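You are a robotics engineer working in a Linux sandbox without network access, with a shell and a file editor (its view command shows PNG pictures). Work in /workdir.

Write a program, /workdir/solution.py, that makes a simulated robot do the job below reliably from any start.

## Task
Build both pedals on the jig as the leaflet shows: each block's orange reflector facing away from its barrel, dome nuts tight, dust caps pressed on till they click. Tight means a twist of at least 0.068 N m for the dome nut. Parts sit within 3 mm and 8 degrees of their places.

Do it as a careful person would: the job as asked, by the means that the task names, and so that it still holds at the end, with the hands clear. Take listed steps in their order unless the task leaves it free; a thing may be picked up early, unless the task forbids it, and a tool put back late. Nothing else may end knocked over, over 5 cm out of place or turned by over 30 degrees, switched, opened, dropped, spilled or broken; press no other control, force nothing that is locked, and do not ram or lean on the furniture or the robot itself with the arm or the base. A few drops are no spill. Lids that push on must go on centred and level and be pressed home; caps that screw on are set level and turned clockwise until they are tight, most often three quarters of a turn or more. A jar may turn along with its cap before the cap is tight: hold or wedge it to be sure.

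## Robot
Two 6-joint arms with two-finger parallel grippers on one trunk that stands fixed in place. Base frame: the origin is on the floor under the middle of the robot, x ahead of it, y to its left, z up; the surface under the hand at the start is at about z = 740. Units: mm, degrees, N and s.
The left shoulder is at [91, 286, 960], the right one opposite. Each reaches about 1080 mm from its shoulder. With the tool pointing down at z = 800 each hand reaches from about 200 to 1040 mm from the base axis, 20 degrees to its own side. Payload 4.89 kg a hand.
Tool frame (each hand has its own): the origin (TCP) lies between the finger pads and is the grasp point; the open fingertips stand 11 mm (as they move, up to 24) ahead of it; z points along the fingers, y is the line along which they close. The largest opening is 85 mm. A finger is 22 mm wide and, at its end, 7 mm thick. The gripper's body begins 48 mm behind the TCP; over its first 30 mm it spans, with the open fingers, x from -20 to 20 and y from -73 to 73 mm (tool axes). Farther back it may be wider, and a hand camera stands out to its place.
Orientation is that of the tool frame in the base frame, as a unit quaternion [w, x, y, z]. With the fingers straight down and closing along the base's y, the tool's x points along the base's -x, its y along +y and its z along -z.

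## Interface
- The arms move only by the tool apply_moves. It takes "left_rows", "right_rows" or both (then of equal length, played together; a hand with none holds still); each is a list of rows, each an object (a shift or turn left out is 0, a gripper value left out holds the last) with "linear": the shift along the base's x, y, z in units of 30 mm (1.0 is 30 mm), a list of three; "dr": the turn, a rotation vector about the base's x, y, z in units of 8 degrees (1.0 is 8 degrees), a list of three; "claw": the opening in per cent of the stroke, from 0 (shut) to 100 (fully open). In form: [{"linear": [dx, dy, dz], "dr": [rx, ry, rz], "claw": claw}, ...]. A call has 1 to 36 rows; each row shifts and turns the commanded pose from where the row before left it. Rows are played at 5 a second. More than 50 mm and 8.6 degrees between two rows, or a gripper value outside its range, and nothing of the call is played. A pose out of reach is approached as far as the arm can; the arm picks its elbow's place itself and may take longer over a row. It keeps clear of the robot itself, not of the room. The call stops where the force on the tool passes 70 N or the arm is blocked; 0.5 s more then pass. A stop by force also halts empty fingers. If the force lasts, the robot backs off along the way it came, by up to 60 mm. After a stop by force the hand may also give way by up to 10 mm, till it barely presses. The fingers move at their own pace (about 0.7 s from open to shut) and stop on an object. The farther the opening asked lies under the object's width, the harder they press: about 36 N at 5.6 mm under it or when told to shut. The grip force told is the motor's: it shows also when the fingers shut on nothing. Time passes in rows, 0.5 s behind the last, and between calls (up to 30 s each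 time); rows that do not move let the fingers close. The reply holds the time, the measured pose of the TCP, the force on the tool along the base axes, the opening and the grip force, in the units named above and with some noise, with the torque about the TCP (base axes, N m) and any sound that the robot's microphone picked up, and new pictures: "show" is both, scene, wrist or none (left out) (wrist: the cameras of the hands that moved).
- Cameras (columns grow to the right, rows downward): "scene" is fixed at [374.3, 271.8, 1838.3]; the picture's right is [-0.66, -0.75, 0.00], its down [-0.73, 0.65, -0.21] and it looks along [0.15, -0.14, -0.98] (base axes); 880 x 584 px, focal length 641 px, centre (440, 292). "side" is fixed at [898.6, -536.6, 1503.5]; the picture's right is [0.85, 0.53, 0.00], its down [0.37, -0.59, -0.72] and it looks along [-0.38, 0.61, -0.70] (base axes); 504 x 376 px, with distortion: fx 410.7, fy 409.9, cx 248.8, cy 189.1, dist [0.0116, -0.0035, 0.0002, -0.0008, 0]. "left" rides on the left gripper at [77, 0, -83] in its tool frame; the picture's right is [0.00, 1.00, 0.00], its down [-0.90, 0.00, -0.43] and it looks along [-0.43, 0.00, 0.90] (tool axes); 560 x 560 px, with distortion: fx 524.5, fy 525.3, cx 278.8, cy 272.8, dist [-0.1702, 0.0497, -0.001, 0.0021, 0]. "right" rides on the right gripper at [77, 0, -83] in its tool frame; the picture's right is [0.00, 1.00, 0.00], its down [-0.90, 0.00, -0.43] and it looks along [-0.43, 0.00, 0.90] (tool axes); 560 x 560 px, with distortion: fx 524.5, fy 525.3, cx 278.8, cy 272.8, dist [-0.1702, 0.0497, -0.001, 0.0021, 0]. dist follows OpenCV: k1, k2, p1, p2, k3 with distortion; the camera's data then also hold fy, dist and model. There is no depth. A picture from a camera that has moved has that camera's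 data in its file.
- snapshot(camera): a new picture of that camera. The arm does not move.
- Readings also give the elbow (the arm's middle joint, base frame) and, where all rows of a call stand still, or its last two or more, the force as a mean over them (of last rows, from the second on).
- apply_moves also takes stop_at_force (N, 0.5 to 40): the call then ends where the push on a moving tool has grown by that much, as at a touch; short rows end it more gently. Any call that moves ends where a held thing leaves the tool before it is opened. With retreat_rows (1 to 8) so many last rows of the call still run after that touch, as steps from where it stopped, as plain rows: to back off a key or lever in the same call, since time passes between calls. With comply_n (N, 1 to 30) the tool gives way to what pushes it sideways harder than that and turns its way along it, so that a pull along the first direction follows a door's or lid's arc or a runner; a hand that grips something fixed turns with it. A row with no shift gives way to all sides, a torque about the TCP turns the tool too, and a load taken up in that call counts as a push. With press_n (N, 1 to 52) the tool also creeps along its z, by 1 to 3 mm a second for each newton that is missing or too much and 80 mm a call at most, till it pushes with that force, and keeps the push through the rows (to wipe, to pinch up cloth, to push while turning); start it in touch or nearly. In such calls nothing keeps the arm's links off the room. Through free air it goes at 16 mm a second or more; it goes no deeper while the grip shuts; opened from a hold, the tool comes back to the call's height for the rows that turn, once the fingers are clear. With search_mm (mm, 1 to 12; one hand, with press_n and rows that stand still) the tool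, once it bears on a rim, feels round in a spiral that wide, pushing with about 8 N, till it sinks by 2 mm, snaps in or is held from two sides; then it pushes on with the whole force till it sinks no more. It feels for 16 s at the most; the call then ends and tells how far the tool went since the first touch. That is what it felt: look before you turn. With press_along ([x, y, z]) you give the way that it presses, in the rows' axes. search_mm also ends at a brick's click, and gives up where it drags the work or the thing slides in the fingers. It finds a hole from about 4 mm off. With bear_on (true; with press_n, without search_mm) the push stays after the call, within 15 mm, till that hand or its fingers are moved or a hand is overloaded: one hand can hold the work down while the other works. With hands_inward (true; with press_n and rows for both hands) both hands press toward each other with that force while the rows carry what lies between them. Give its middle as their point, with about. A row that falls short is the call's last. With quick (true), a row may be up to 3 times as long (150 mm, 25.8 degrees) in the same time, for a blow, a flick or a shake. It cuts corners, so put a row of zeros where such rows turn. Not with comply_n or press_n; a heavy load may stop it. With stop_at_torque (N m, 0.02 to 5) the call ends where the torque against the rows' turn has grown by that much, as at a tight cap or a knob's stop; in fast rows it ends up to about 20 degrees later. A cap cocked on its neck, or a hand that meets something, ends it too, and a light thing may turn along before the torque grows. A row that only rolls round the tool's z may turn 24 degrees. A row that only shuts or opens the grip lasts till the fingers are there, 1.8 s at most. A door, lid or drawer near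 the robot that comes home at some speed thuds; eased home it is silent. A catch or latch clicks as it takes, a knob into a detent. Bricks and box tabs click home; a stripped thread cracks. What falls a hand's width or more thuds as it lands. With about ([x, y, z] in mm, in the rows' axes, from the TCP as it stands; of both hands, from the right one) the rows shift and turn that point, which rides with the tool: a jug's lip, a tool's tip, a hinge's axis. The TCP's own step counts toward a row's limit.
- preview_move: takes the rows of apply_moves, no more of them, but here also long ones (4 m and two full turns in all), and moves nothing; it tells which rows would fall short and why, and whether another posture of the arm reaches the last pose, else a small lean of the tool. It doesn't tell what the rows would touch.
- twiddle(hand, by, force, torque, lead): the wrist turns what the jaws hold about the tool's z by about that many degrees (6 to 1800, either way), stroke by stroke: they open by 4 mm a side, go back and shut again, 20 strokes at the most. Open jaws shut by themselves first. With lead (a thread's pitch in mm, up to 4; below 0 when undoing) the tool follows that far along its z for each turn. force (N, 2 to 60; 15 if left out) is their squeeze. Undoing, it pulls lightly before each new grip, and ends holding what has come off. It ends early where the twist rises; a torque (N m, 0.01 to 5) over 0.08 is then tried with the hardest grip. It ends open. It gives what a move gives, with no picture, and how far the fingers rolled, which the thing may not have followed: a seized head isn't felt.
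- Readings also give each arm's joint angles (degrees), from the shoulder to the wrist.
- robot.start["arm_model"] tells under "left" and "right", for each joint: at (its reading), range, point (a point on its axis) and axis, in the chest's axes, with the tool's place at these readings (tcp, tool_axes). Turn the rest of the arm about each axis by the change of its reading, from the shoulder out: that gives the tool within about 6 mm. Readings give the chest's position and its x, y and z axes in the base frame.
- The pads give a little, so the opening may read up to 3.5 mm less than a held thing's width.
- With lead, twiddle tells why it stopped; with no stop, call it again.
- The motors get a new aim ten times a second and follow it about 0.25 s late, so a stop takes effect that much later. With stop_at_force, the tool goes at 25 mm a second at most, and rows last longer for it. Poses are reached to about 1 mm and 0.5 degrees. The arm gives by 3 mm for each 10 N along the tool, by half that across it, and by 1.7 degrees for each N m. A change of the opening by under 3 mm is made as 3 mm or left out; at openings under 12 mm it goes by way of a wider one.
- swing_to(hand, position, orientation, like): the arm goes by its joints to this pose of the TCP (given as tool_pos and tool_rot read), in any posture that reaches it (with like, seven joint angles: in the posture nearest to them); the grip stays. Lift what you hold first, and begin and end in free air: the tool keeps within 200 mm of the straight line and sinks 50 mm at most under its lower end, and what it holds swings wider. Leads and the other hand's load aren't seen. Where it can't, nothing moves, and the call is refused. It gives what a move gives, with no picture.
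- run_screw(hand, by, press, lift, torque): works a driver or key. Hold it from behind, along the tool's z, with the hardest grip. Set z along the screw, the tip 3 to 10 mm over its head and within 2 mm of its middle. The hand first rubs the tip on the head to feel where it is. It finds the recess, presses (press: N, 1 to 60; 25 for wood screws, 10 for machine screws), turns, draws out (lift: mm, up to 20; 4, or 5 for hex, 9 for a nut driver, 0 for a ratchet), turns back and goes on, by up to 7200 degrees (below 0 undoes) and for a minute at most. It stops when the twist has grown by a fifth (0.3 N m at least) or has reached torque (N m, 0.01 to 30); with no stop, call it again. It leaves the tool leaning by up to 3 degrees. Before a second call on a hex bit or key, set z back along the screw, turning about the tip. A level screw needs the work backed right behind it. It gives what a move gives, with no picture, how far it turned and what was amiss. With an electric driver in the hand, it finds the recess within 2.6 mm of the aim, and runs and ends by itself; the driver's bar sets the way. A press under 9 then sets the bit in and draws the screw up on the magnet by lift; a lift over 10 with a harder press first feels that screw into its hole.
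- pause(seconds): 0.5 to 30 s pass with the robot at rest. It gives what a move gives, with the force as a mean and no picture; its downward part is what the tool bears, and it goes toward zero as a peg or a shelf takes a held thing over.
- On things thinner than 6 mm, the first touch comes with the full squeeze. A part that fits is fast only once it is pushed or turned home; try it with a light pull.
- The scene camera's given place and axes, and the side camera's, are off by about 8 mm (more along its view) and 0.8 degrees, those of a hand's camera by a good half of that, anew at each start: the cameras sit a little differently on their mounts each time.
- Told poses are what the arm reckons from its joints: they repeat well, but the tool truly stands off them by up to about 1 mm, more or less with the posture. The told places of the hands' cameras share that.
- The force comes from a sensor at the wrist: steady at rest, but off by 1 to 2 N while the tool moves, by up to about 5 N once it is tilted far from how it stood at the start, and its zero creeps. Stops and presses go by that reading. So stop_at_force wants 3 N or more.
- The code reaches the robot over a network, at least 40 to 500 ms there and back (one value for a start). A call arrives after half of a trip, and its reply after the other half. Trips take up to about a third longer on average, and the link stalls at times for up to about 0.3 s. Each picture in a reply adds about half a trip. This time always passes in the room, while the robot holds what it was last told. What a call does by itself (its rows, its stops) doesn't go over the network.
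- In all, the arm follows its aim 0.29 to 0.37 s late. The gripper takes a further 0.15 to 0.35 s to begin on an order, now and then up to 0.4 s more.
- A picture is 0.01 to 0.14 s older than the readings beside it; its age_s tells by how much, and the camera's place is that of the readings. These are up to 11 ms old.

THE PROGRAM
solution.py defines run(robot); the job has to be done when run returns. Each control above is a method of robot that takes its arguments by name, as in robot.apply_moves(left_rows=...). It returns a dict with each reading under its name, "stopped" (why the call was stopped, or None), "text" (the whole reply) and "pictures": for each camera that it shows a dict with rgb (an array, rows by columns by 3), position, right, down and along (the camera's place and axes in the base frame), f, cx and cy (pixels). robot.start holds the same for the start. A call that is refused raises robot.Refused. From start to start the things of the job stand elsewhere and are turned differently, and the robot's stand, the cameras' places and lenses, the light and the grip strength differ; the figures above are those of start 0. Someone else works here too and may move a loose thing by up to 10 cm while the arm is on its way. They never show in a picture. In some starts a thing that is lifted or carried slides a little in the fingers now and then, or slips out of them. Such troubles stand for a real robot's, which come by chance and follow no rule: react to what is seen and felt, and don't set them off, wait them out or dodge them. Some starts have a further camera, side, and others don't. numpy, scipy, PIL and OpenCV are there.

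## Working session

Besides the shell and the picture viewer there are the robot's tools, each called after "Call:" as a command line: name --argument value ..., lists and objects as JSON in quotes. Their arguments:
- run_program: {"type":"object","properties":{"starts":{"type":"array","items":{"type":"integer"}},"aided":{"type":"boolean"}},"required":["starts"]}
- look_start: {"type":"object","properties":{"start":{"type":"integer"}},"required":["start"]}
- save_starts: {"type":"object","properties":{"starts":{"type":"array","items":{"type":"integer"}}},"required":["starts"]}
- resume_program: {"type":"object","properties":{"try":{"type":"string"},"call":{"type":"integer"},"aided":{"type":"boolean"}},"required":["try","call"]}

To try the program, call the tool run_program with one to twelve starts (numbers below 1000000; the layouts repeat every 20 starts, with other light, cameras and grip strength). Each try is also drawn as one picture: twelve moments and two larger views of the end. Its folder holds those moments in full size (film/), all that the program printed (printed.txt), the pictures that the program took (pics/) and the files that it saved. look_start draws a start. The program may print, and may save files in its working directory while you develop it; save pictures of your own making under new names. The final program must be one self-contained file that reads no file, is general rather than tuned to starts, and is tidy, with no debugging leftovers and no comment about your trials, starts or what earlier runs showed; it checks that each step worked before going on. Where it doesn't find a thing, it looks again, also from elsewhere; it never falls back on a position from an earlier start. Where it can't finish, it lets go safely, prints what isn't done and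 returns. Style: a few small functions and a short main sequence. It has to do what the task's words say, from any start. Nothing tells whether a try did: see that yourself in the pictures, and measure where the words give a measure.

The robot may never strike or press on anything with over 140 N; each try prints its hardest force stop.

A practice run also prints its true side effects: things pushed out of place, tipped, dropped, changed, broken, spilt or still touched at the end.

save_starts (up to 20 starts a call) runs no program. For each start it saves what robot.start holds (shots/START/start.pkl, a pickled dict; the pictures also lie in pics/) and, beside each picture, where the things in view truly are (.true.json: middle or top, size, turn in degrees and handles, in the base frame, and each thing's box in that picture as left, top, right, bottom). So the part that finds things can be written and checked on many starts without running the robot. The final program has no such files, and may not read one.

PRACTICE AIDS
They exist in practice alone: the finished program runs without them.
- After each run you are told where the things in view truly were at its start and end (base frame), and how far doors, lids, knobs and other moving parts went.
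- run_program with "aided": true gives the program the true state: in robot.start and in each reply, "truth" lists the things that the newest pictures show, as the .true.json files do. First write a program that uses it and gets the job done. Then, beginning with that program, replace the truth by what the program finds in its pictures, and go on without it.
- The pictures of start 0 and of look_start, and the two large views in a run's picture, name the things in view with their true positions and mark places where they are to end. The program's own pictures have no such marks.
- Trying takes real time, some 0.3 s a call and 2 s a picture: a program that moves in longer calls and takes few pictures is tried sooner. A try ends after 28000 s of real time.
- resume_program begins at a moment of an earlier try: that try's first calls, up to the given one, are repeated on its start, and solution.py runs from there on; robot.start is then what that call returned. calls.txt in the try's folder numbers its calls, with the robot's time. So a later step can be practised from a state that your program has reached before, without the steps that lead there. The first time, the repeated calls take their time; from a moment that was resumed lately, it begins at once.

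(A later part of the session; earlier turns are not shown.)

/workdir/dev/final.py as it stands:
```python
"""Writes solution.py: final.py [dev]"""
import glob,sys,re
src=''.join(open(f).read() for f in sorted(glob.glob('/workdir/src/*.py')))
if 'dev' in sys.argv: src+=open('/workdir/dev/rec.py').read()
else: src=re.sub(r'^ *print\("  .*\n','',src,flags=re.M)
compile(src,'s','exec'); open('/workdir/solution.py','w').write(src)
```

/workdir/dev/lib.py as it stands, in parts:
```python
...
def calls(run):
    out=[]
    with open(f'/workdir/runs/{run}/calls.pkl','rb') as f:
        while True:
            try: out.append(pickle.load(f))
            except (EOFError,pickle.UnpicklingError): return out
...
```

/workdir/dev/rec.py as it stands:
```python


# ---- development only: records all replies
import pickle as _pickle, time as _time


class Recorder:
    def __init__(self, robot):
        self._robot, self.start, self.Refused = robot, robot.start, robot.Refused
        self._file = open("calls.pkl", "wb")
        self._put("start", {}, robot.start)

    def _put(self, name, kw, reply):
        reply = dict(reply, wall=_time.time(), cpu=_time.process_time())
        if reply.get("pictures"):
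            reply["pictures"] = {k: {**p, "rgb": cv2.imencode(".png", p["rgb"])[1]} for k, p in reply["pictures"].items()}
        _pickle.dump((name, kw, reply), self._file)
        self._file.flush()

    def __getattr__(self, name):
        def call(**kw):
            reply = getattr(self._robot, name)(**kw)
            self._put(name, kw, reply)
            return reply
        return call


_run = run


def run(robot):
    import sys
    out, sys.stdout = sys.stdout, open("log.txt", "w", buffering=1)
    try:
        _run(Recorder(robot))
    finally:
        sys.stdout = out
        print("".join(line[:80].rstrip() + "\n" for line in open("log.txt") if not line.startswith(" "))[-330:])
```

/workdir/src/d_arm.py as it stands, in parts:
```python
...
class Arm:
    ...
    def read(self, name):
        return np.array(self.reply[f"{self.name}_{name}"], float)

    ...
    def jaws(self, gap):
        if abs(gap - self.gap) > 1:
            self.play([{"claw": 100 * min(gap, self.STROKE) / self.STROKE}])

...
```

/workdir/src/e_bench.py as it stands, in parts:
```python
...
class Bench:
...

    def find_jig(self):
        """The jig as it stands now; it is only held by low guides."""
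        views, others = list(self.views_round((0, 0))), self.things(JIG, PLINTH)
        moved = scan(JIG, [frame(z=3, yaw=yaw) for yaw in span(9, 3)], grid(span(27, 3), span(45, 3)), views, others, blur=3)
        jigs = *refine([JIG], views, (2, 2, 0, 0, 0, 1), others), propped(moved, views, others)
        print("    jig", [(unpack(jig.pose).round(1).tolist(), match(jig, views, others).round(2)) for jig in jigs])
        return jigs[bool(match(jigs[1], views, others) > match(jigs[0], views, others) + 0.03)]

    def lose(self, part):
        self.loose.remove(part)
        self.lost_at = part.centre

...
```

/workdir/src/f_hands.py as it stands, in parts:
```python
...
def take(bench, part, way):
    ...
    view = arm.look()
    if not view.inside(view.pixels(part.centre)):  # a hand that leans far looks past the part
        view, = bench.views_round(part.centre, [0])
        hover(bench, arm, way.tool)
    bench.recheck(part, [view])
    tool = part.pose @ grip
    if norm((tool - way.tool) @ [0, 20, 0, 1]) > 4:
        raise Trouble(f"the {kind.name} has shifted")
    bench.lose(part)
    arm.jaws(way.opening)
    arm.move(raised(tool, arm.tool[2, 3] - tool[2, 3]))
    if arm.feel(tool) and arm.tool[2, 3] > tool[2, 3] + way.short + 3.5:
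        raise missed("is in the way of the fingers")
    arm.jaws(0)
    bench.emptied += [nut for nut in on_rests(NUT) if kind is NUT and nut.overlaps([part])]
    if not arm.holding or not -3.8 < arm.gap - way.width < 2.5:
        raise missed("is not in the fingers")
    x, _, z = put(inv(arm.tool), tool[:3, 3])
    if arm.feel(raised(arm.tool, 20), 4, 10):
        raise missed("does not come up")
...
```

View /workdir/runs/022_start167/film.png

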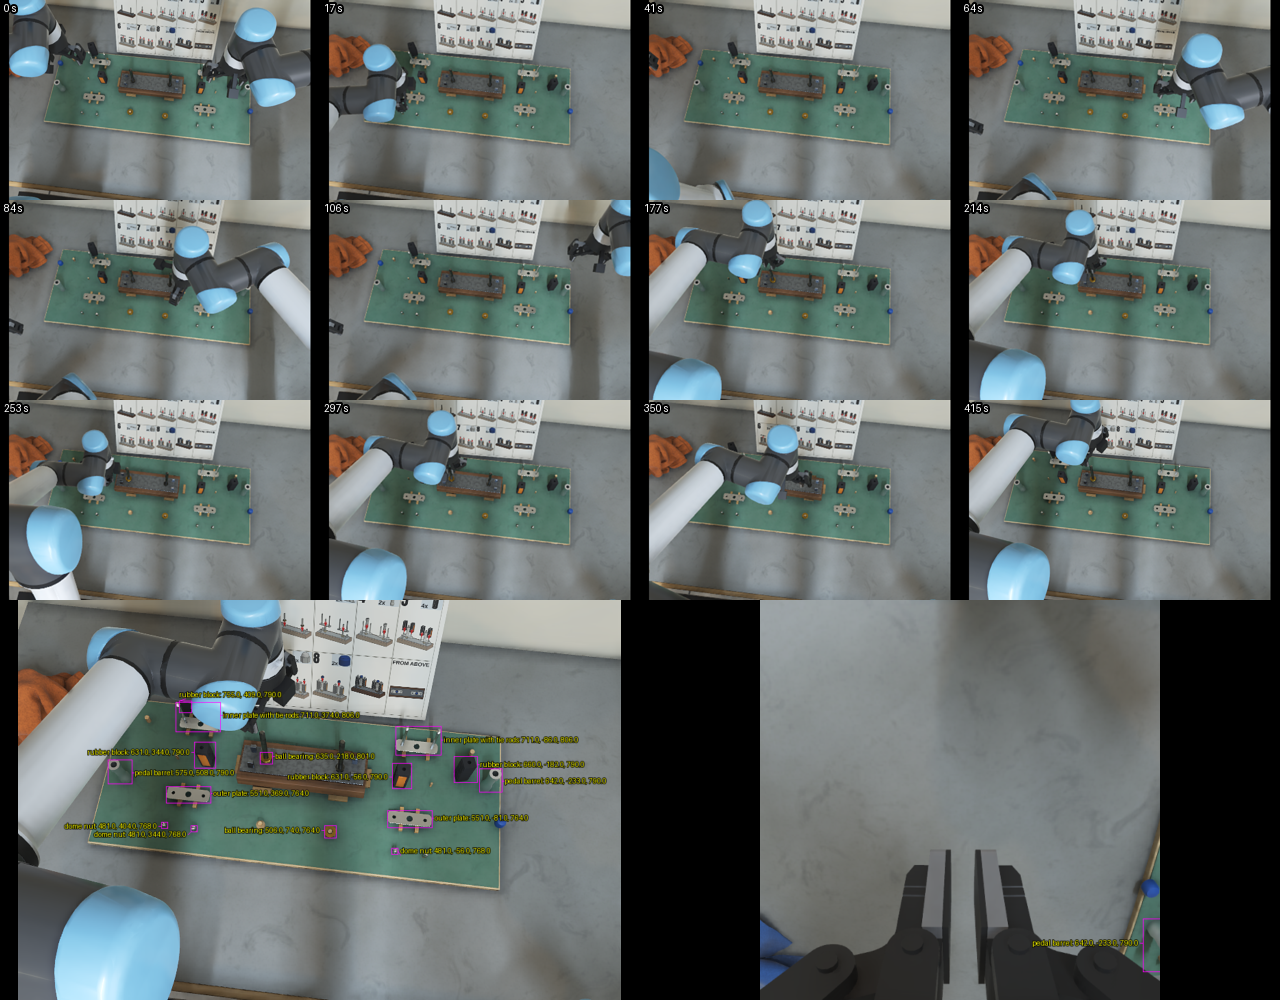

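```bash
cd /workdir; cat src/d_arm.py; grep -n "PLINTH_SIDES" -B2 -A4 src/b_parts.py; grep -n "holding" src/*.py
```

```text
# ---------------------------------------------------------------- moving

CRUISE = SPINDLE_TOP + 25  # nothing on the bench but the leaflet is this high


class Arm:
    """One arm: its latest readings, its moves and its camera."""
    STROKE, WRIST, KNUCKLE, SIDESTEP, LENGTH = 85.0, 242.0, 100.0, 133.8, 817.0

    def __init__(self, robot, name):
        self.robot, self.name, self.side = robot, name, 1 if name == "left" else -1
        # the kit's pose in the base frame, as this arm reckons it; under the hand until the kit has been seen
        self.kit = frame(*robot.start[f"{name}_tool_pos"][:2], TABLE_HEIGHT + BOARD_THICKNESS)
        self.base = np.add(robot.start["chest position"], robot.start["arm_model"][name]["point"][0])
        self.reply, self.heard = robot.start, ""
        self.load = None  # the part that it carries, with its pose in the tool frame
        self.mount = inv(self.sight(robot.start)) @ camera_pose(robot.start["pictures"][name])

    def read(self, name):
        return np.array(self.reply[f"{self.name}_{name}"], float)

    @property
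    def gap(self):
        return float(self.read("finger_gap"))

    @property
    def holding(self):
        return self.gap > 4.5 and self.read("gripper_force") > 8

    @property
    def tool(self):
        return self.tool_in(self.reply)

    def tool_in(self, reply):
        pose = frame(*reply[f"{self.name}_tool_pos"])
        pose[:3, :3] = Rotation.from_quat(np.roll(reply[f"{self.name}_tool_rot"], -1)).as_matrix()
        return inv(self.kit) @ pose

    def sight(self, reply):
        """The TCP with the told axes of the camera, which are finer than those of the tool."""
        pose = camera_pose(reply["pictures"][self.name])
        pose[:3, 3] = reply[f"{self.name}_tool_pos"]
        return pose

    def posture(self, tool):
        """For this pose of the tool: the arm's spare length, and the twist of its last joint."""
        tool = self.kit @ tool
        wrist = tool[:3, 3] - self.WRIST * tool[:3, 2] - self.base
        heading = np.arctan2(wrist[1], wrist[0]) + self.side * np.arcsin(min(1, self.SIDESTEP / norm(wrist[:2])))
        across = np.array([-np.sin(heading), np.cos(heading), 0])
        ahead = np.cross(tool[:3, 2], across)
        forearm_end = wrist + self.side * self.SIDESTEP * across - self.KNUCKLE * ahead / norm(ahead)
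        return self.LENGTH - norm(forearm_end), -np.degrees(np.arctan2(*across @ tool[:3, :2]))

    def reaches(self, *tools):
        return all(12 < spare < 590 and abs(twist) < 160 for spare, twist in map(self.posture, tools))

    def drawn_in(self, tool):
        """The nearest pose to this one that the arm reaches."""
        tool = tool @ frame(yaw=self.posture(tool)[1] - np.clip(self.posture(tool)[1], -150, 150))
        inward = put(inv(self.kit), self.base)[:2] - tool[:2, 3]
        while self.posture(tool)[0] < 10:
            tool = frame(*10 * inward / norm(inward)) @ tool
        return tool

    def rows(self, start, end, step, turn, splits=4):
        """Rows from one pose to another, within reach and with the wrist turning the way that it can."""
        (spare_start, twist_start), (spare_end, twist_end) = self.posture(start), self.posture(end)
        shift, spin = (end - start)[:3, 3], Rotation.from_matrix(end[:3, :3] @ start[:3, :3].T).as_rotvec(degrees=True)
        halfway = frame(*shift / 2) @ start
        far = abs(twist_end - twist_start) > 100 or norm(shift[:2]) > 300
        if far:
            halfway = halfway @ frame(yaw=self.posture(halfway)[1] - (twist_start + twist_end) / 2)
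        else:
            halfway[:3, :3] = Rotation.from_rotvec(spin / 2, degrees=True).as_matrix() @ start[:3, :3]
        if splits and (far or self.posture(halfway)[0] < min(spare_start, spare_end, 10) - 4):
            halfway = self.drawn_in(halfway)
            return self.rows(start, halfway, step, turn, splits - 1) + self.rows(halfway, end, step, turn, splits - 1)
        n, axes = int(np.ceil(max(norm(shift) / step, norm(spin) / turn) - 1e-6)), self.kit[:3, :3]
        return [{"linear": list(axes @ shift / n / 30), "dr": list(axes @ spin / n / 8)} for _ in range(n)]

    def play(self, rows, **options):
        """Plays the rows; returns why they were stopped, if they were."""
        for i in range(0, max(len(rows), 1), 36):
            try:
                self.reply = self.robot.apply_moves(**{f"{self.name}_rows": rows[i:i + 36] or [{}]}, **options)
            except self.robot.Refused as refusal:
                raise Trouble(f"a move was refused ({refusal})") from None
            self.heard += self.reply["text"].partition("heard:")[2].partition("\n")[0]
            if self.reply["stopped"]:
                break
        return self.reply["stopped"]

    def move(self, *poses, step=45.0, turn=8.0):
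        """Moves through free air."""
        starts = (self.tool, *poses)
        stopped = self.play([row for a, b in zip(starts, poses) for row in self.rows(a, b, step, turn)])
        if stopped or norm((self.tool - poses[-1])[:3, 3]) > 25:
            raise Trouble(stopped or f"the {self.name} hand has fallen short")

    def feel(self, pose, step=5.0, force=5.0):
        """Moves gently; true if something was touched on the way."""
        return bool(self.play(self.rows(self.tool, pose, step, 8.0), stop_at_force=force))

    def sink(self, height, step, force=5.0):
        """Feels its way straight down, yielding to the sides; true if it got to this height."""
        for _ in range(8):
            before = self.tool[2, 3]
            if before <= height or not self.feel(raised(self.tool, height - before), step, force):
                return True
            if before - self.tool[2, 3] < 0.7:
                break
        return False

    def travel(self, target, hanging=30.0):
        """Moves over the spindles and in front of the leaflet; hanging: how far hand or load reach below the TCP."""
        def way_up(pose):
            rise = max(0.0, CRUISE + hanging - pose[2, 3])
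            way = [self.drawn_in(raised(pose, by)) for by in (min(rise, 90), rise)]
            return [*way, frame(x=min(0.0, 125 - way[1][0, 3])) @ way[1]]

        self.move(*way_up(self.tool), *way_up(target)[::-1], target)

    def jaws(self, gap):
        if abs(gap - self.gap) > 1:
            self.play([{"claw": 100 * min(gap, self.STROKE) / self.STROKE}])

    def release(self):
        """Opens the fingers if they press on anything, and takes the hand straight up."""
        self.load = None
        if self.read("gripper_force") > 8:
            self.jaws(self.gap + 8.5)
        if self.tool[2, 3] < CRUISE + 10:
            self.move(self.drawn_in(raised(self.tool, CRUISE + 20 - self.tool[2, 3])), step=20)

    def view(self, reply):
        hand = hand_at(self.tool_in(reply), reply[f"{self.name}_finger_gap"])
        return View(reply["pictures"][self.name], inv(self.kit) @ self.sight(reply) @ self.mount, [hand])

    def look(self, pose=None):
        if pose is not None:
            self.travel(self.drawn_in(pose))
        self.play([], show="wrist")
        return self.view(self.reply)

    def park(self):
        """Takes the hand aside, upright: a leaning wrist would meet the trunk on the way."""
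        x, y, z, yaw = unpack(self.tool @ DOWN)[:4]
        if self.tool[2, 2] > -0.98:
            self.travel(self.drawn_in(frame(min(x, 125), y, max(z, CRUISE + 30), yaw) @ DOWN))
        aside = inv(self.kit) @ frame(330, self.side * 520, self.kit[2, 3] + 300) @ DOWN
        if norm((self.tool - aside)[:3, 3]) > 20:
            self.travel(aside)


def aim(target, at, yaw=0.0, pitch=0.0):
    """The pose of the tool that has the target at this point of the tool frame."""
    return frame(*target, yaw, pitch) @ DOWN @ frame(*-np.array(at, float))


def calibrate(arm):
    """Finds how the camera truly sits on the hand, from all-round views of an outer plate."""
    def fitted(plate, view, within):
        plate = scan(plate, [plate.pose], grid(span(within, 2), span(within, 2)), [view], blur=2.0)
        return refine([plate], [view], (10, 10, 10, 3, 3, 5), reaches=(6, 4, 3, 2, 1.5, 1.5))[0]

    def misses(state):
        for view, sight in zip(views, sights):
            view.pose = sight @ arm.mount @ frame(*state[:6])
        return np.ravel([view.pixels(put(plate.pose @ frame(*state[6:]), OUTER.shape.corners)) for view in views]) - seen

    side, (x, y, z, _) = arm.side, OUTER.rests[0]
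    for at, yaw in (((-40, 0, 270), 0), ((-60, 0, 330), -60), ((-60, 0, 330), 90)):
        view = arm.look(aim((x, side * y, z), at, side * yaw))
        plates = [fitted(plate, view, 4) for plate in likely_places(OUTER, (0, 0), [view], SUPPORTS)[:5]]
        plate = max(plates, key=lambda plate: belief(plate, [view]), default=None)
        if plate and belief(plate, [view]) > 0.65:
            break
    else:
        raise Trouble("no outer plate is in sight")
    shots = [(view, plate)]
    for at, yaw, pitch in (((-40, 0, 125), 0, -28), ((0, 0, 125), 0, 28), ((0, 40, 130), -80, 0), ((-60, -70, 240), -80, 0),
                           ((-90, 60, 240), 110, 0), ((0, -40, 130), 110, 0)):
        arm.move(arm.drawn_in(aim(plate.centre, at, side * yaw, pitch)))
        view = arm.look()
        shots.append((view, fitted(plate, view, 20)))
    views, plates = zip(*[(view, plate) for view, plate in shots if belief(plate, [view]) > 0.6])
    sights = [view.pose @ inv(arm.mount) for view in views]
    seen = np.ravel([view.pixels(put(plate.pose, OUTER.shape.corners)) for view, plate in zip(views, plates)])
    fit = least_squares(misses, np.zeros(10), loss="soft_l1", f_scale=0.5)
    if len(views) < 6 or fit.fun.std() > 1.5:
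        raise Trouble("the views of the outer plate disagree")
    arm.mount = arm.mount @ frame(*fit.x[:6])
12-                  + [slab(7, 10.5, 30, 52.5, x, y) for x in (-17.7, 17.7) for y in (-102.8, 102.8)], step=4), frame())
13-PLINTH = Thing(Shape([slab(89.5, 259, 0, 29)], step=6), frame())
14:PLINTH_SIDES = [((side * x, side * y, 13), (side * dx, side * dy, 0), play)  # spot, outward direction, play between the guides
15-                for side in (1, -1) for x, y, dx, dy, play in ((0, 129.5, 0, 1, 4), (45, 100, 1, 0, 2), (45, -100, 1, 0, 2))]
16-RESTS = Thing(Shape([solid * [1, side, 1] for side in (-1, 1) for solid in (
17-    *(slab(50, 8, 0, REST_TOP, x, y) for x, y in ((-80, 208), (-80, 242), (80, 205), (80, 255))),
18-    *(slab(9.5, 39, 0, REST_TOP, x, 78) for x in (-51.3, 51.3)), slab(39, 7, 0, REST_TOP, 0, 137),
src/d_arm.py:29:    def holding(self):
src/f_hands.py:133:    if not arm.holding or not -3.8 < arm.gap - way.width < 2.5:
src/f_hands.py:204:        if arm.load and arm.holding:
src/f_hands.py:251:        if not arm.holding:
src/f_hands.py:357:    """Undoes a block's turn on its rod, holding it slantwise from below the end of the outer plate."""
```

```bash
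cd /workdir; cat src/b_parts.py
```

```text
# ---------------------------------------------------------------- the kit

TABLE_HEIGHT, BOARD_THICKNESS = 740.0, 14.0
BOARD_SIZE, BOARD_MIDDLE, BOARD_RIM = np.array([338.0, 822.0]), np.array([-37.0, 0.0]), 6.0
REST_TOP, JIG_TOP, SPINDLE_Y, SPINDLE_TOP = 8.0, 32.0, 75.0, 141.0
ROD_Y, ROD_TOP = 31.0, 134.5
SPINDLE = [(5.5, 36), (5.5, SPINDLE_TOP - 4), (2.8, SPINDLE_TOP)]
JIG = Thing(Shape([slab(60.4, 250, 27, JIG_TOP)]
                  + [lathe(p, 0, y) for y in (-SPINDLE_Y, SPINDLE_Y) for p in (SPINDLE, [(9, 30), (9, 39.5)])]
                  + [slab(7, 10.5, 30, 52.5, x, y) for x in (-17.7, 17.7) for y in (-102.8, 102.8)], step=4), frame())
PLINTH = Thing(Shape([slab(89.5, 259, 0, 29)], step=6), frame())
PLINTH_SIDES = [((side * x, side * y, 13), (side * dx, side * dy, 0), play)  # spot, outward direction, play between the guides
                for side in (1, -1) for x, y, dx, dy, play in ((0, 129.5, 0, 1, 4), (45, 100, 1, 0, 2), (45, -100, 1, 0, 2))]
RESTS = Thing(Shape([solid * [1, side, 1] for side in (-1, 1) for solid in (
    *(slab(50, 8, 0, REST_TOP, x, y) for x, y in ((-80, 208), (-80, 242), (80, 205), (80, 255))),
    *(slab(9.5, 39, 0, REST_TOP, x, 78) for x in (-51.3, 51.3)), slab(39, 7, 0, REST_TOP, 0, 137),
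    *(lathe([(r, 0), (r, h)], x, y, 8) for r, h, x, y in (
        (9, 7, -125, 70), (4.5, 16, -125, 70), (4.5, 8, -150, 200), (4.5, 8, -150, 260),
        (2.5, 15, 0, 200), (2.5, 15, 0, 265), (5, 22, 80, 340))))], step=4), frame())
ROOM = Thing(Shape([slab(*BOARD_SIZE, -40, 0, *BOARD_MIDDLE), slab(3000, 3000, -60, -BOARD_THICKNESS),
                    slab(40, 3000, -60, 900, 380)], step=200), frame())  # the board, the table and the wall
LEAFLET = Thing(Shape([np.vstack([slab(150, 421, -15, -14, 220), slab(4, 421, 243, 244, 290)])], step=8), frame())
OPEN = np.array([-145.0, 0.0, 0.0])  # a spot of the board where there is room
SUPPORTS = ((JIG_TOP, (0, 0), (60, 250)), (28.0, (0, 0), (90, 260)),  # height, middle and size of jig, plinth, board and table
            (0.0, BOARD_MIDDLE, BOARD_SIZE), (-BOARD_THICKNESS, (0, 0), (700, 1300)))


def over(spot, middle, size, margin=0.0):
    return (abs(np.subtract(spot, middle)) < np.divide(size, 2) + margin).all()


def support(spot):
    """The height at which a thing would lie at this spot."""
    return next((level for level, middle, size in SUPPORTS if over(spot, middle, size)), -BOARD_THICKNESS)


@dataclass(eq=False)
class Kind:
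    """A kind of part. Its frame lies in the middle of its underside; the jaws close along its y."""
    name: str
    shape: Shape
    paint: str  # its colour, see View.paint
    width: float  # between the jaws
    grip: float  # height of the fingertips on it
    period: float  # the turn after which it is gripped the same; 0 for a round part
    seat: float  # height of its underside in the finished pedal
    offsets: tuple = (0,)  # its places along the pedal, from the spindle; those off the middle are on a rod
    early: float = 0.0  # how far above its seat the hand lets go of it
    rests: tuple = ()  # where it waits on the left half of the board, as (x, y, z, yaw)
    lying: tuple = ()  # its other stable attitudes, as (pitch, roll)
    plain: float = 0.42  # the least match at which it counts as seen


ROD = [(3, 2), (3, 86), (1.6, 87.5)]
BARREL_END = [(11, 0), (11, 11), (8, 21)]
DOME = [(4.8, 5)] + [(4.8 * np.cos(a), 8.2 + 4.8 * np.sin(a)) for a in np.radians([0, 22, 44, 66, 85])]
REFLECTOR = Shape([slab(1, 16, 10, 62, 12.5)], step=1.5)  # in the frame of its block
REFLECTOR_FACE = grid([12.5], span(4, 4), np.linspace(14, 58, 8))


def holes(height, *circles):
    """The rims of upright holes (radius, x) through a part."""
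    return [(ring(radius, z, x), UP if z else -UP) for z in (0, height) for radius, x in circles]


BEARING = Kind("bearing", Shape([lathe([(11.8, 0), (11.8, 7)], n=32)], holes(7, (5.9, 0))),
               "brass", 24, 0.0, 0, 39.5, early=38, rests=((-125, 70, 7, 0),))
INNER = Kind("inner plate", Shape([slab(26, 88, 0, 4, fillet=7)] + [lathe(ROD, 0, y, 12) for y in (-ROD_Y, ROD_Y)],
                                  holes(4, (6.1, 0))),
             "steel", 68, 71.0, 180, 47.0, rests=((80, 230, 8, 0),), lying=((97, 0),))
BARREL = Kind("barrel", Shape([lathe(BARREL_END), lathe([(9, 5), (9, 67)]), lathe([(r, 72 - z) for r, z in BARREL_END])],
                              holes(72, (6, 0))),
              "steel", 22, 55.0, 0, 51.0, lying=((90, 0),))
BLOCK = Kind("block", Shape([slab(24, 24.5, 0, 72, fillet=1.5)], holes(72, (3.5, 0))),
             "black", 24.5, 52.0, 90, 51.0, (ROD_Y, -ROD_Y), lying=((90, 0),))
OUTER = Kind("outer plate", Shape([slab(88, 26, 0, 4, fillet=7)], holes(4, (6.1, 0), (3.5, ROD_Y), (3.5, -ROD_Y))),
             "steel", 26, -1.5, 180, 123.0, rests=((-80, 225, 8, 90),))
NUT = Kind("dome nut", Shape([lathe([(5.77, 0), (5.77, 7)], n=6), lathe(DOME)], step=1.5),
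           "steel", 10, 1.3, 60, 127.0, (ROD_Y, -ROD_Y), early=5, rests=((-150, 200, 8, 0), (-150, 260, 8, 0)),
           lying=((0, 90),), plain=0.25)
CAP = Kind("dust cap", Shape([lathe([(10.4, 0), (10.4, 13.7), (7.8, 17)], n=32)], [(ring(6, 0), -UP)]),
           "blue", 21, 5.0, 0, 127.5, early=2, lying=((90, 0), (180, 0)))
TIGHT = 0.068  # the least twist of a tight nut, in N m
STEPS = (BEARING, INNER, BARREL, BLOCK, OUTER, NUT, CAP)


def on_rests(kind):
    """Parts of this kind, one on each of its rests."""
    return [Thing(kind.shape, frame(x, side * y, z, yaw), kind) for (x, y, z, yaw), side in product(kind.rests, (1, -1))]
```

```bash
cd /workdir; ls -d src_old*; cp -r src src_old7; diff -r src_old6 src | grep -c '^[<>]'; cp src_old6/b_parts.py src_old6/f_hands.py src/; cd dev; cat ed.py; python - <<'EOF'
import re
p='/workdir/src/e_bench.py'; s=open(p).read()
a=s.index('    def find_jig(self):'); b=s.index('    def lose(self, part):')
open(p,'w').write(s[:a]+s[b:])
p='/workdir/src/d_arm.py'; s=open(p).read()
old='''        self.load = None  # the part that it carries, with its pose in the tool frame
'''
assert s.count(old)==1
s=s.replace(old,old+'''        self.width = self.STROKE  # of the part that it last reached for, between the jaws
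''')
old='''        return self.gap > 4.5 and self.read("gripper_force") > 8
'''
assert s.count(old)==1
s=s.replace(old,'''        """Whether the jaws press on that part, and not on nothing or on the spindle down which it has slipped."""
        return self.gap > 0.7 * self.width and self.read("gripper_force") > 8
''')
open(p,'w').write(s)
p='/workdir/src/f_hands.py'; s=open(p).read()
old='''    bench.lose(part)
    arm.jaws(way.opening)
'''
assert s.count(old)==1
s=s.replace(old,'''    bench.lose(part)
    arm.width = way.width
    arm.jaws(way.opening)
''')
open(p,'w').write(s)
EOF
cd ..; diff -r src_old6 src
```

```text
src_old
src_old2
src_old3
src_old4
src_old5
src_old6
64
def sub(path, old, new, count=1):
    s=open(path).read()
    assert s.count(old)>=1, (path, old)
    open(path,'w').write(s.replace(old,new,count))
def between(path, a, b, new):
    s=open(path).read(); i=s.index(a); j=s.index(b,i) if b else len(s)
    open(path,'w').write(s[:i]+new+s[j:])
A,B,C,D,E,F=[f'/workdir/src/{n}.py' for n in 'a_geometry b_parts c_vision d_arm e_bench f_hands'.split()]
diff -r src_old6/d_arm.py src/d_arm.py
18a19
>         self.width = self.STROKE  # of the part that it last reached for, between the jaws
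30c31,32
<         return self.gap > 4.5 and self.read("gripper_force") > 8
---
>         """Whether the jaws press on that part, and not on nothing or on the spindle down which it has slipped."""
>         return self.gap > 0.7 * self.width and self.read("gripper_force") > 8
diff -r src_old6/e_bench.py src/e_bench.py
53c53
<         self.counted = []  # the kinds of which the survey found all parts
---
>         self.counted = set()  # the kinds of which the survey is taken to have found all parts
133c133
<         self.counted = [kind for kind in STEPS if not self.missing(kind)]
---
>         self.counted = {kind for kind in STEPS if not self.missing(kind)}
184c184
<             if score < SURE:
---
>             if score < SURE or not (region or part.upright):  # from afar, a straight edge may pass for a lying part
214a215
>             self.counted ^= {kind}  # the survey may have erred, so every other search takes nothing for scenery
218d218
<             self.counted = []  # the next search takes nothing for scenery
diff -r src_old6/f_hands.py src/f_hands.py
126a127
>     arm.width = way.width
```

```bash
cd /workdir; for d in runs/020_*; do echo $d $(tail -1 $d/calls.txt | cut -c1-60) $(wc -l < $d/printed.txt); done; cat runs/020_start165/printed.txt | head -30; head -40 dev/t66.py; cat dev/lazy.py
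```

```text
runs/020_start160 1127 2549.1 s apply_moves 3
runs/020_start164 1001 1989.7 s apply_moves 1
runs/020_start165 1319 6276.8 s apply_moves 11
runs/020_start166 1211 2754.1 s apply_moves 2
runs/020_start167 2233 6104.5 s apply_moves 22
runs/020_start168 1430 3331.1 s apply_moves 2
runs/020_start170 992 1959.0 s apply_moves 1
runs/020_start172 1014 2062.0 s apply_moves 0
runs/020_start173 1014 1762.1 s apply_moves 0
runs/020_start174 1298 3701.6 s apply_moves 2
runs/020_start175 971 1827.3 s apply_moves 2
runs/020_start178 971 2001.2 s apply_moves 0
Trying again: the barrel is not in the fingers.
Trying again: the barrel has shifted.
Trying again: the barrel is not where it was.
Trying again: the barrel is not in the fingers.
Trying again: the barrel is not in the fingers.
Trying again: the barrel has shifted.
Trying again: the barrel is not in the fingers.
Trying again: the barrel is not where it was.
Trying again: the barrel has shifted.
Trying again: the barrel is not in the fingers.
Not done: the barrel is not where it was. Not fitted: 2 x barrel, 4 x block, 2 x outer plate, 4 x dome nut, 2 x dust cap.
from fake import *
import lib, itertools
Pedal.measure=lambda *a:None
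turns=itertools.cycle([12.,1.,0.,0.,0.,0.]); lib.reflector_turn=lambda *a: next(turns)
for n in (0,12):
    f,b=bench_for(n,NUT); f.width=24.5; square(b); f.width=10; c=[0]
    def stops(kw):
        if 'stop_at_torque' in kw:
            c[0]+=1
            if c[0]%8==0: f.r['left_finger_gap']=f.r['right_finger_gap']=11.3; return 'torque'
    f.stops=stops; bolt_up(b); print(f.n,[len(p.tight) for p in b.pedals])
    # the whole chain for a nut from its peg, and for one lying on the plate
    lib.belief=lambda *a:0.5; Bench.recheck=lambda *a:None; f.stops=lambda kw:None
    for part in (on_rests(NUT)[0],Thing(NUT.shape,frame(0,0,0,70,0,90),NUT).grounded().moved(frame(-1,-56,127)),Thing(NUT.shape,frame(1,-57,127,20),NUT)):
        f,b=bench_for(n,NUT); f.width=10; p=b.pedals[1]; p.parts.remove(p.fitted(NUT)[0]); b.loose=[part]
        if part.upright:
            try: fit(b,NUT,p,31)
            except Trouble as e: print(e)
            print('fitted',len(p.fitted(NUT)),len(b.emptied),b.trust(on_rests(NUT)[0]))
        else: put_aside(b,part); print('aside',b.lost_at)
"""Recorded runs, read lazily, with the survey replayed by the run's own source."""
from epi import *
from replay import sheet
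import io, contextlib
class Lazy:
    Refused=RuntimeError
    def __init__(s,run): s.run=run; s.L=light(run); s.start=decoded(full(run,s.L,0)[2]); s.i=0
    def __getattr__(s,name):
        def call(**kw): s.i+=1; return dict(decoded(full(s.run,s.L,s.i)[2]),index=s.i)
        return call
def surveyed(run):
    f=f'/workdir/dev/cache/{run}.survey.pkl'; r=Lazy(run)
    if not os.path.exists(f):
        ns={}; exec(open(f'/workdir/runs/{run}/solution.py').read().split('# ---- development only')[0],ns)
        B_=ns['Bench']; b=B_(r); idx=[]; ov=B_.overview
        def overview(self,arm): x=ov(self,arm); idx.extend(y['index'] for y in x); return x
        B_.overview=overview
        with contextlib.redirect_stdout(io.StringIO()): ns['free_hands'](b); getattr(b,'locate',int)(); b.survey()
        pickle.dump(([(a.kit,a.mount) for a in b.arms],b.leaflet.pose,idx,[(p.kind.name,p.pose) for p in b.loose]),open(f,'wb'))
    cal,leaf,idx,loose=pickle.load(open(f,'rb')); b=Bench(r); b.leaflet=Thing(LEAFLET.shape,leaf); KINDS={k.name:k for k in STEPS}
    for a,(k,m) in zip(b.arms,cal): a.kit,a.mount=k,m
    b.first_views=[view(b,r,i) for i in idx]; b.first_parts=[Thing(KINDS[n].shape,p,KINDS[n]) for n,p in loose]
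    b.counted=list(STEPS)
    return b,r
def view(b,r,i):
    name,kw,rep=full(r.run,r.L,i); a=b.arms['left_rows' not in kw]; a.reply=decoded(rep); return a.view(a.reply)
def truths(r,i):
    K=kit(int(r.run.split('start')[1])); out=[]
    for t in r.L[i][2].get('truth') or []:
        k=NAMES.get(t['name'])
        if k: out.append(Thing(k.shape,inv(K)@frame(*t['centre'],t['yaw']+(90 if k in (INNER,NUT) else 0),t['tilt'])@frame(*-k.shape.centre),k))
    return out
def overviews(r,after=0):
    """Runs of nine pictures from the height of the overview."""
    pics=[i for i in range(after,len(r.L)) if r.L[i][2]['pictures']]
    z=lambda i: r.L[i][2][('left' if 'left_rows' in r.L[i][1] else 'right')+'_tool_pos'][2]-754
    out=[]; j=0
    while j+9<=len(pics):
        if all(abs(z(i)-260)<12 for i in pics[j:j+9]): out.append(pics[j:j+9]); j+=9
        else: j+=1
    return out
def furnish(b,r,pics,kind):
    """Fills the bench with the true parts but those of this kind."""
    T=[]
    for i in pics:
        for t in truths(r,i):
            if not any(norm(t.centre-u.centre)<5 and t.kind is u.kind for u in T): T.append(t)
    b.loose=[]
    for p in b.pedals: p.parts=[]
    for t in T:
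        on=abs(t.centre[0])<8 and abs(t.centre[1])<112 and t.centre[2]>40
        if on: b.pedals[int(t.centre[1]<0)].parts.append(t)
        elif t.kind is not kind and t.upright: b.loose.append(t)
    return [t for t in T if t.kind is kind and not any(t in p.parts for p in b.pedals)]
```

```bash
cd /workdir; ls runs/020_start165 runs/020_start165/film; python - <<'EOF'
L=[l.split() for l in open('runs/020_start165/calls.txt') if l.split() and l.split()[0].isdigit()]
t=[float(l[1]) for l in L]
print([(int(L[i][0]),round(t[i]),round(t[i]-t[i-1])) for i in range(1,len(L)) if t[i]-t[i-1]>14][:70])
EOF
cat dev/mkprobe.py
```

```text
runs/020_start165:
calls.txt
film.png
printed.txt
solution.py
[(55, 150, 34), (147, 397, 35), (153, 434, 21), (159, 470, 20), (165, 507, 22), (183, 556, 18), (189, 595, 23), (195, 634, 23), (201, 672, 22), (207, 711, 23), (213, 748, 22), (219, 784, 19), (238, 839, 17), (245, 879, 20), (251, 918, 23), (257, 956, 22), (263, 995, 23), (269, 1032, 21), (277, 1074, 20), (290, 1142, 35), (296, 1176, 17), (303, 1212, 19), (309, 1250, 22), (327, 1298, 15), (333, 1334, 20), (339, 1372, 21), (345, 1406, 18), (351, 1444, 22), (357, 1478, 18), (363, 1513, 20), (382, 1566, 17), (389, 1606, 20), (396, 1643, 18), (404, 1685, 20), (411, 1723, 20), (418, 1761, 18), (425, 1806, 26), (440, 1881, 35), (446, 1918, 20), (453, 1955, 20), (460, 1993, 20), (478, 2040, 16), (484, 2074, 18), (490, 2108, 18), (496, 2145, 21), (502, 2179, 19), (508, 2215, 20), (514, 2251, 20), (533, 2305, 16), (540, 2345, 20), (546, 2381, 20), (553, 2419, 20), (560, 2459, 19), (567, 2496, 19), (574, 2540, 24), (587, 2611, 35), (594, 2649, 20), (601, 2688, 21), (608, 2726, 20), (626, 2772, 15), (632, 2808, 20), (638, 2844, 20), (644, 2881, 21), (650, 2918, 21), (656, 2954, 21), (662, 2993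, 22), (681, 3049, 18), (688, 3092, 24), (694, 3131, 23), (700, 3172, 24)]
from lazy import *
cal,leaf,idx,loose=pickle.load(open('cache/021_start167.survey.pkl','rb')); r=Lazy('021_start167'); b=Bench(r)
data=dict(cal=[(k.tolist(),m.tolist(),a.base.tolist()) for (k,m),a in zip(cal,b.arms)],leaf=leaf.tolist(),loose=[(n,p.tolist()) for n,p in loose])
src=''.join(open(f).read() for f in sorted(glob.glob('/workdir/src/*.py')))
src+=f'''

# ---- development only
DATA = {data!r}


def resumed(robot):
    def init(self, robot, name):
        self.robot, self.name, self.side = robot, name, 1 if name == "left" else -1
        self.kit, self.mount, self.base = map(np.array, DATA["cal"][name == "right"])
        self.reply, self.heard, self.load = robot.start, "", None
    Arm.__init__ = init
    bench = Bench(robot)
    bench.leaflet = Thing(LEAFLET.shape, np.array(DATA["leaf"]))
    kinds = {{k.name: k for k in STEPS}}
    bench.loose = [Thing(kinds[n].shape, np.array(p), kinds[n]) for n, p in DATA["loose"]]
    return bench
'''+open(sys.argv[1]).read()+open('rec.py').read()
compile(src,'s','exec'); open('/workdir/solution.py','w').write(src)ls: cannot access 'runs/020_start165/film': No such file or directory
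```

View /workdir/runs/020_start165/film.png

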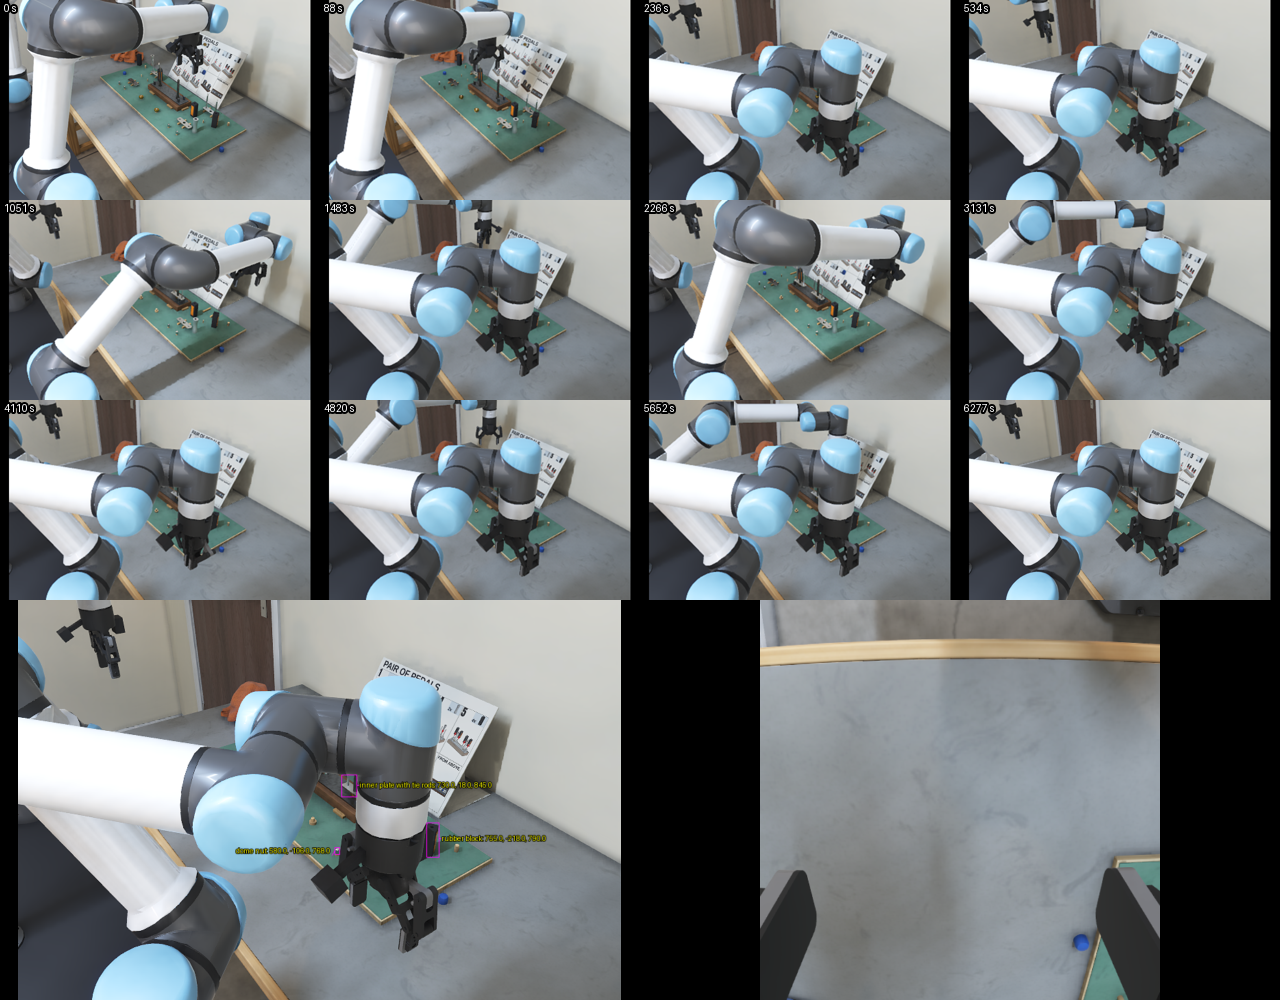

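```bash
cd /workdir/dev; sed -i 's/b.counted=list(STEPS)/b.counted=set(STEPS)/' lazy.py; (time timeout 280 python t66.py) 2>&1 | grep -v '^  ' | tail -20; python final.py; cd ..; wc -l solution.py; grep -n "print(\|open(\|truth\|pickle" solution.py; python -m pyflakes solution.py 2>&1 | head; head -30 solution.py
```

```text
304 [2, 2]
fitted 2 1 0.55
aside [-145.    0.    0.]
fitted 2 0 1.0
306 [2, 2]
fitted 2 1 0.55
aside [-145.    0.    0.]
fitted 2 0 1.0

real	0m6.789s
user	0m6.756s
sys	0m0.122s
1535 solution.py
1516:            print(f"Trying again: {trouble}.")
1533:        print(f"Not done: {trouble}. Not fitted: {', '.join(unfitted) or 'nothing'}.")
python3.13: No module named pyflakes
"""Builds two pedals on the jig, step by step as the leaflet shows.

Every part is found by matching the edges of its model to the hand cameras' pictures. It is looked at
once more before it is gripped, lowered on to its spindle or rod by feel, and checked by eye or ear.
A part that lies awkwardly, or has been dropped or moved, is searched for and stood up first.

Lengths are in mm and angles in degrees. A pose is a 4 x 4 matrix, unless said otherwise in the kit's
frame: on the board under the middle of the jig, x toward the leaflet, y along the jig, z up.
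"""
from contextlib import suppress
from dataclasses import dataclass, field, replace
from functools import lru_cache
from itertools import islice, product

import cv2
import numpy as np
from numpy.linalg import inv, norm
from scipy.optimize import least_squares
from scipy.spatial import ConvexHull
from scipy.spatial.transform import Rotation


class Trouble(Exception):
    """A step did not work; it is tried again after a fresh look."""


# ---------------------------------------------------------------- poses

def frame(x=0.0, y=0.0, z=0.0, yaw=0.0, pitch=0.0, roll=0.0):
    pose = np.eye(4)
```

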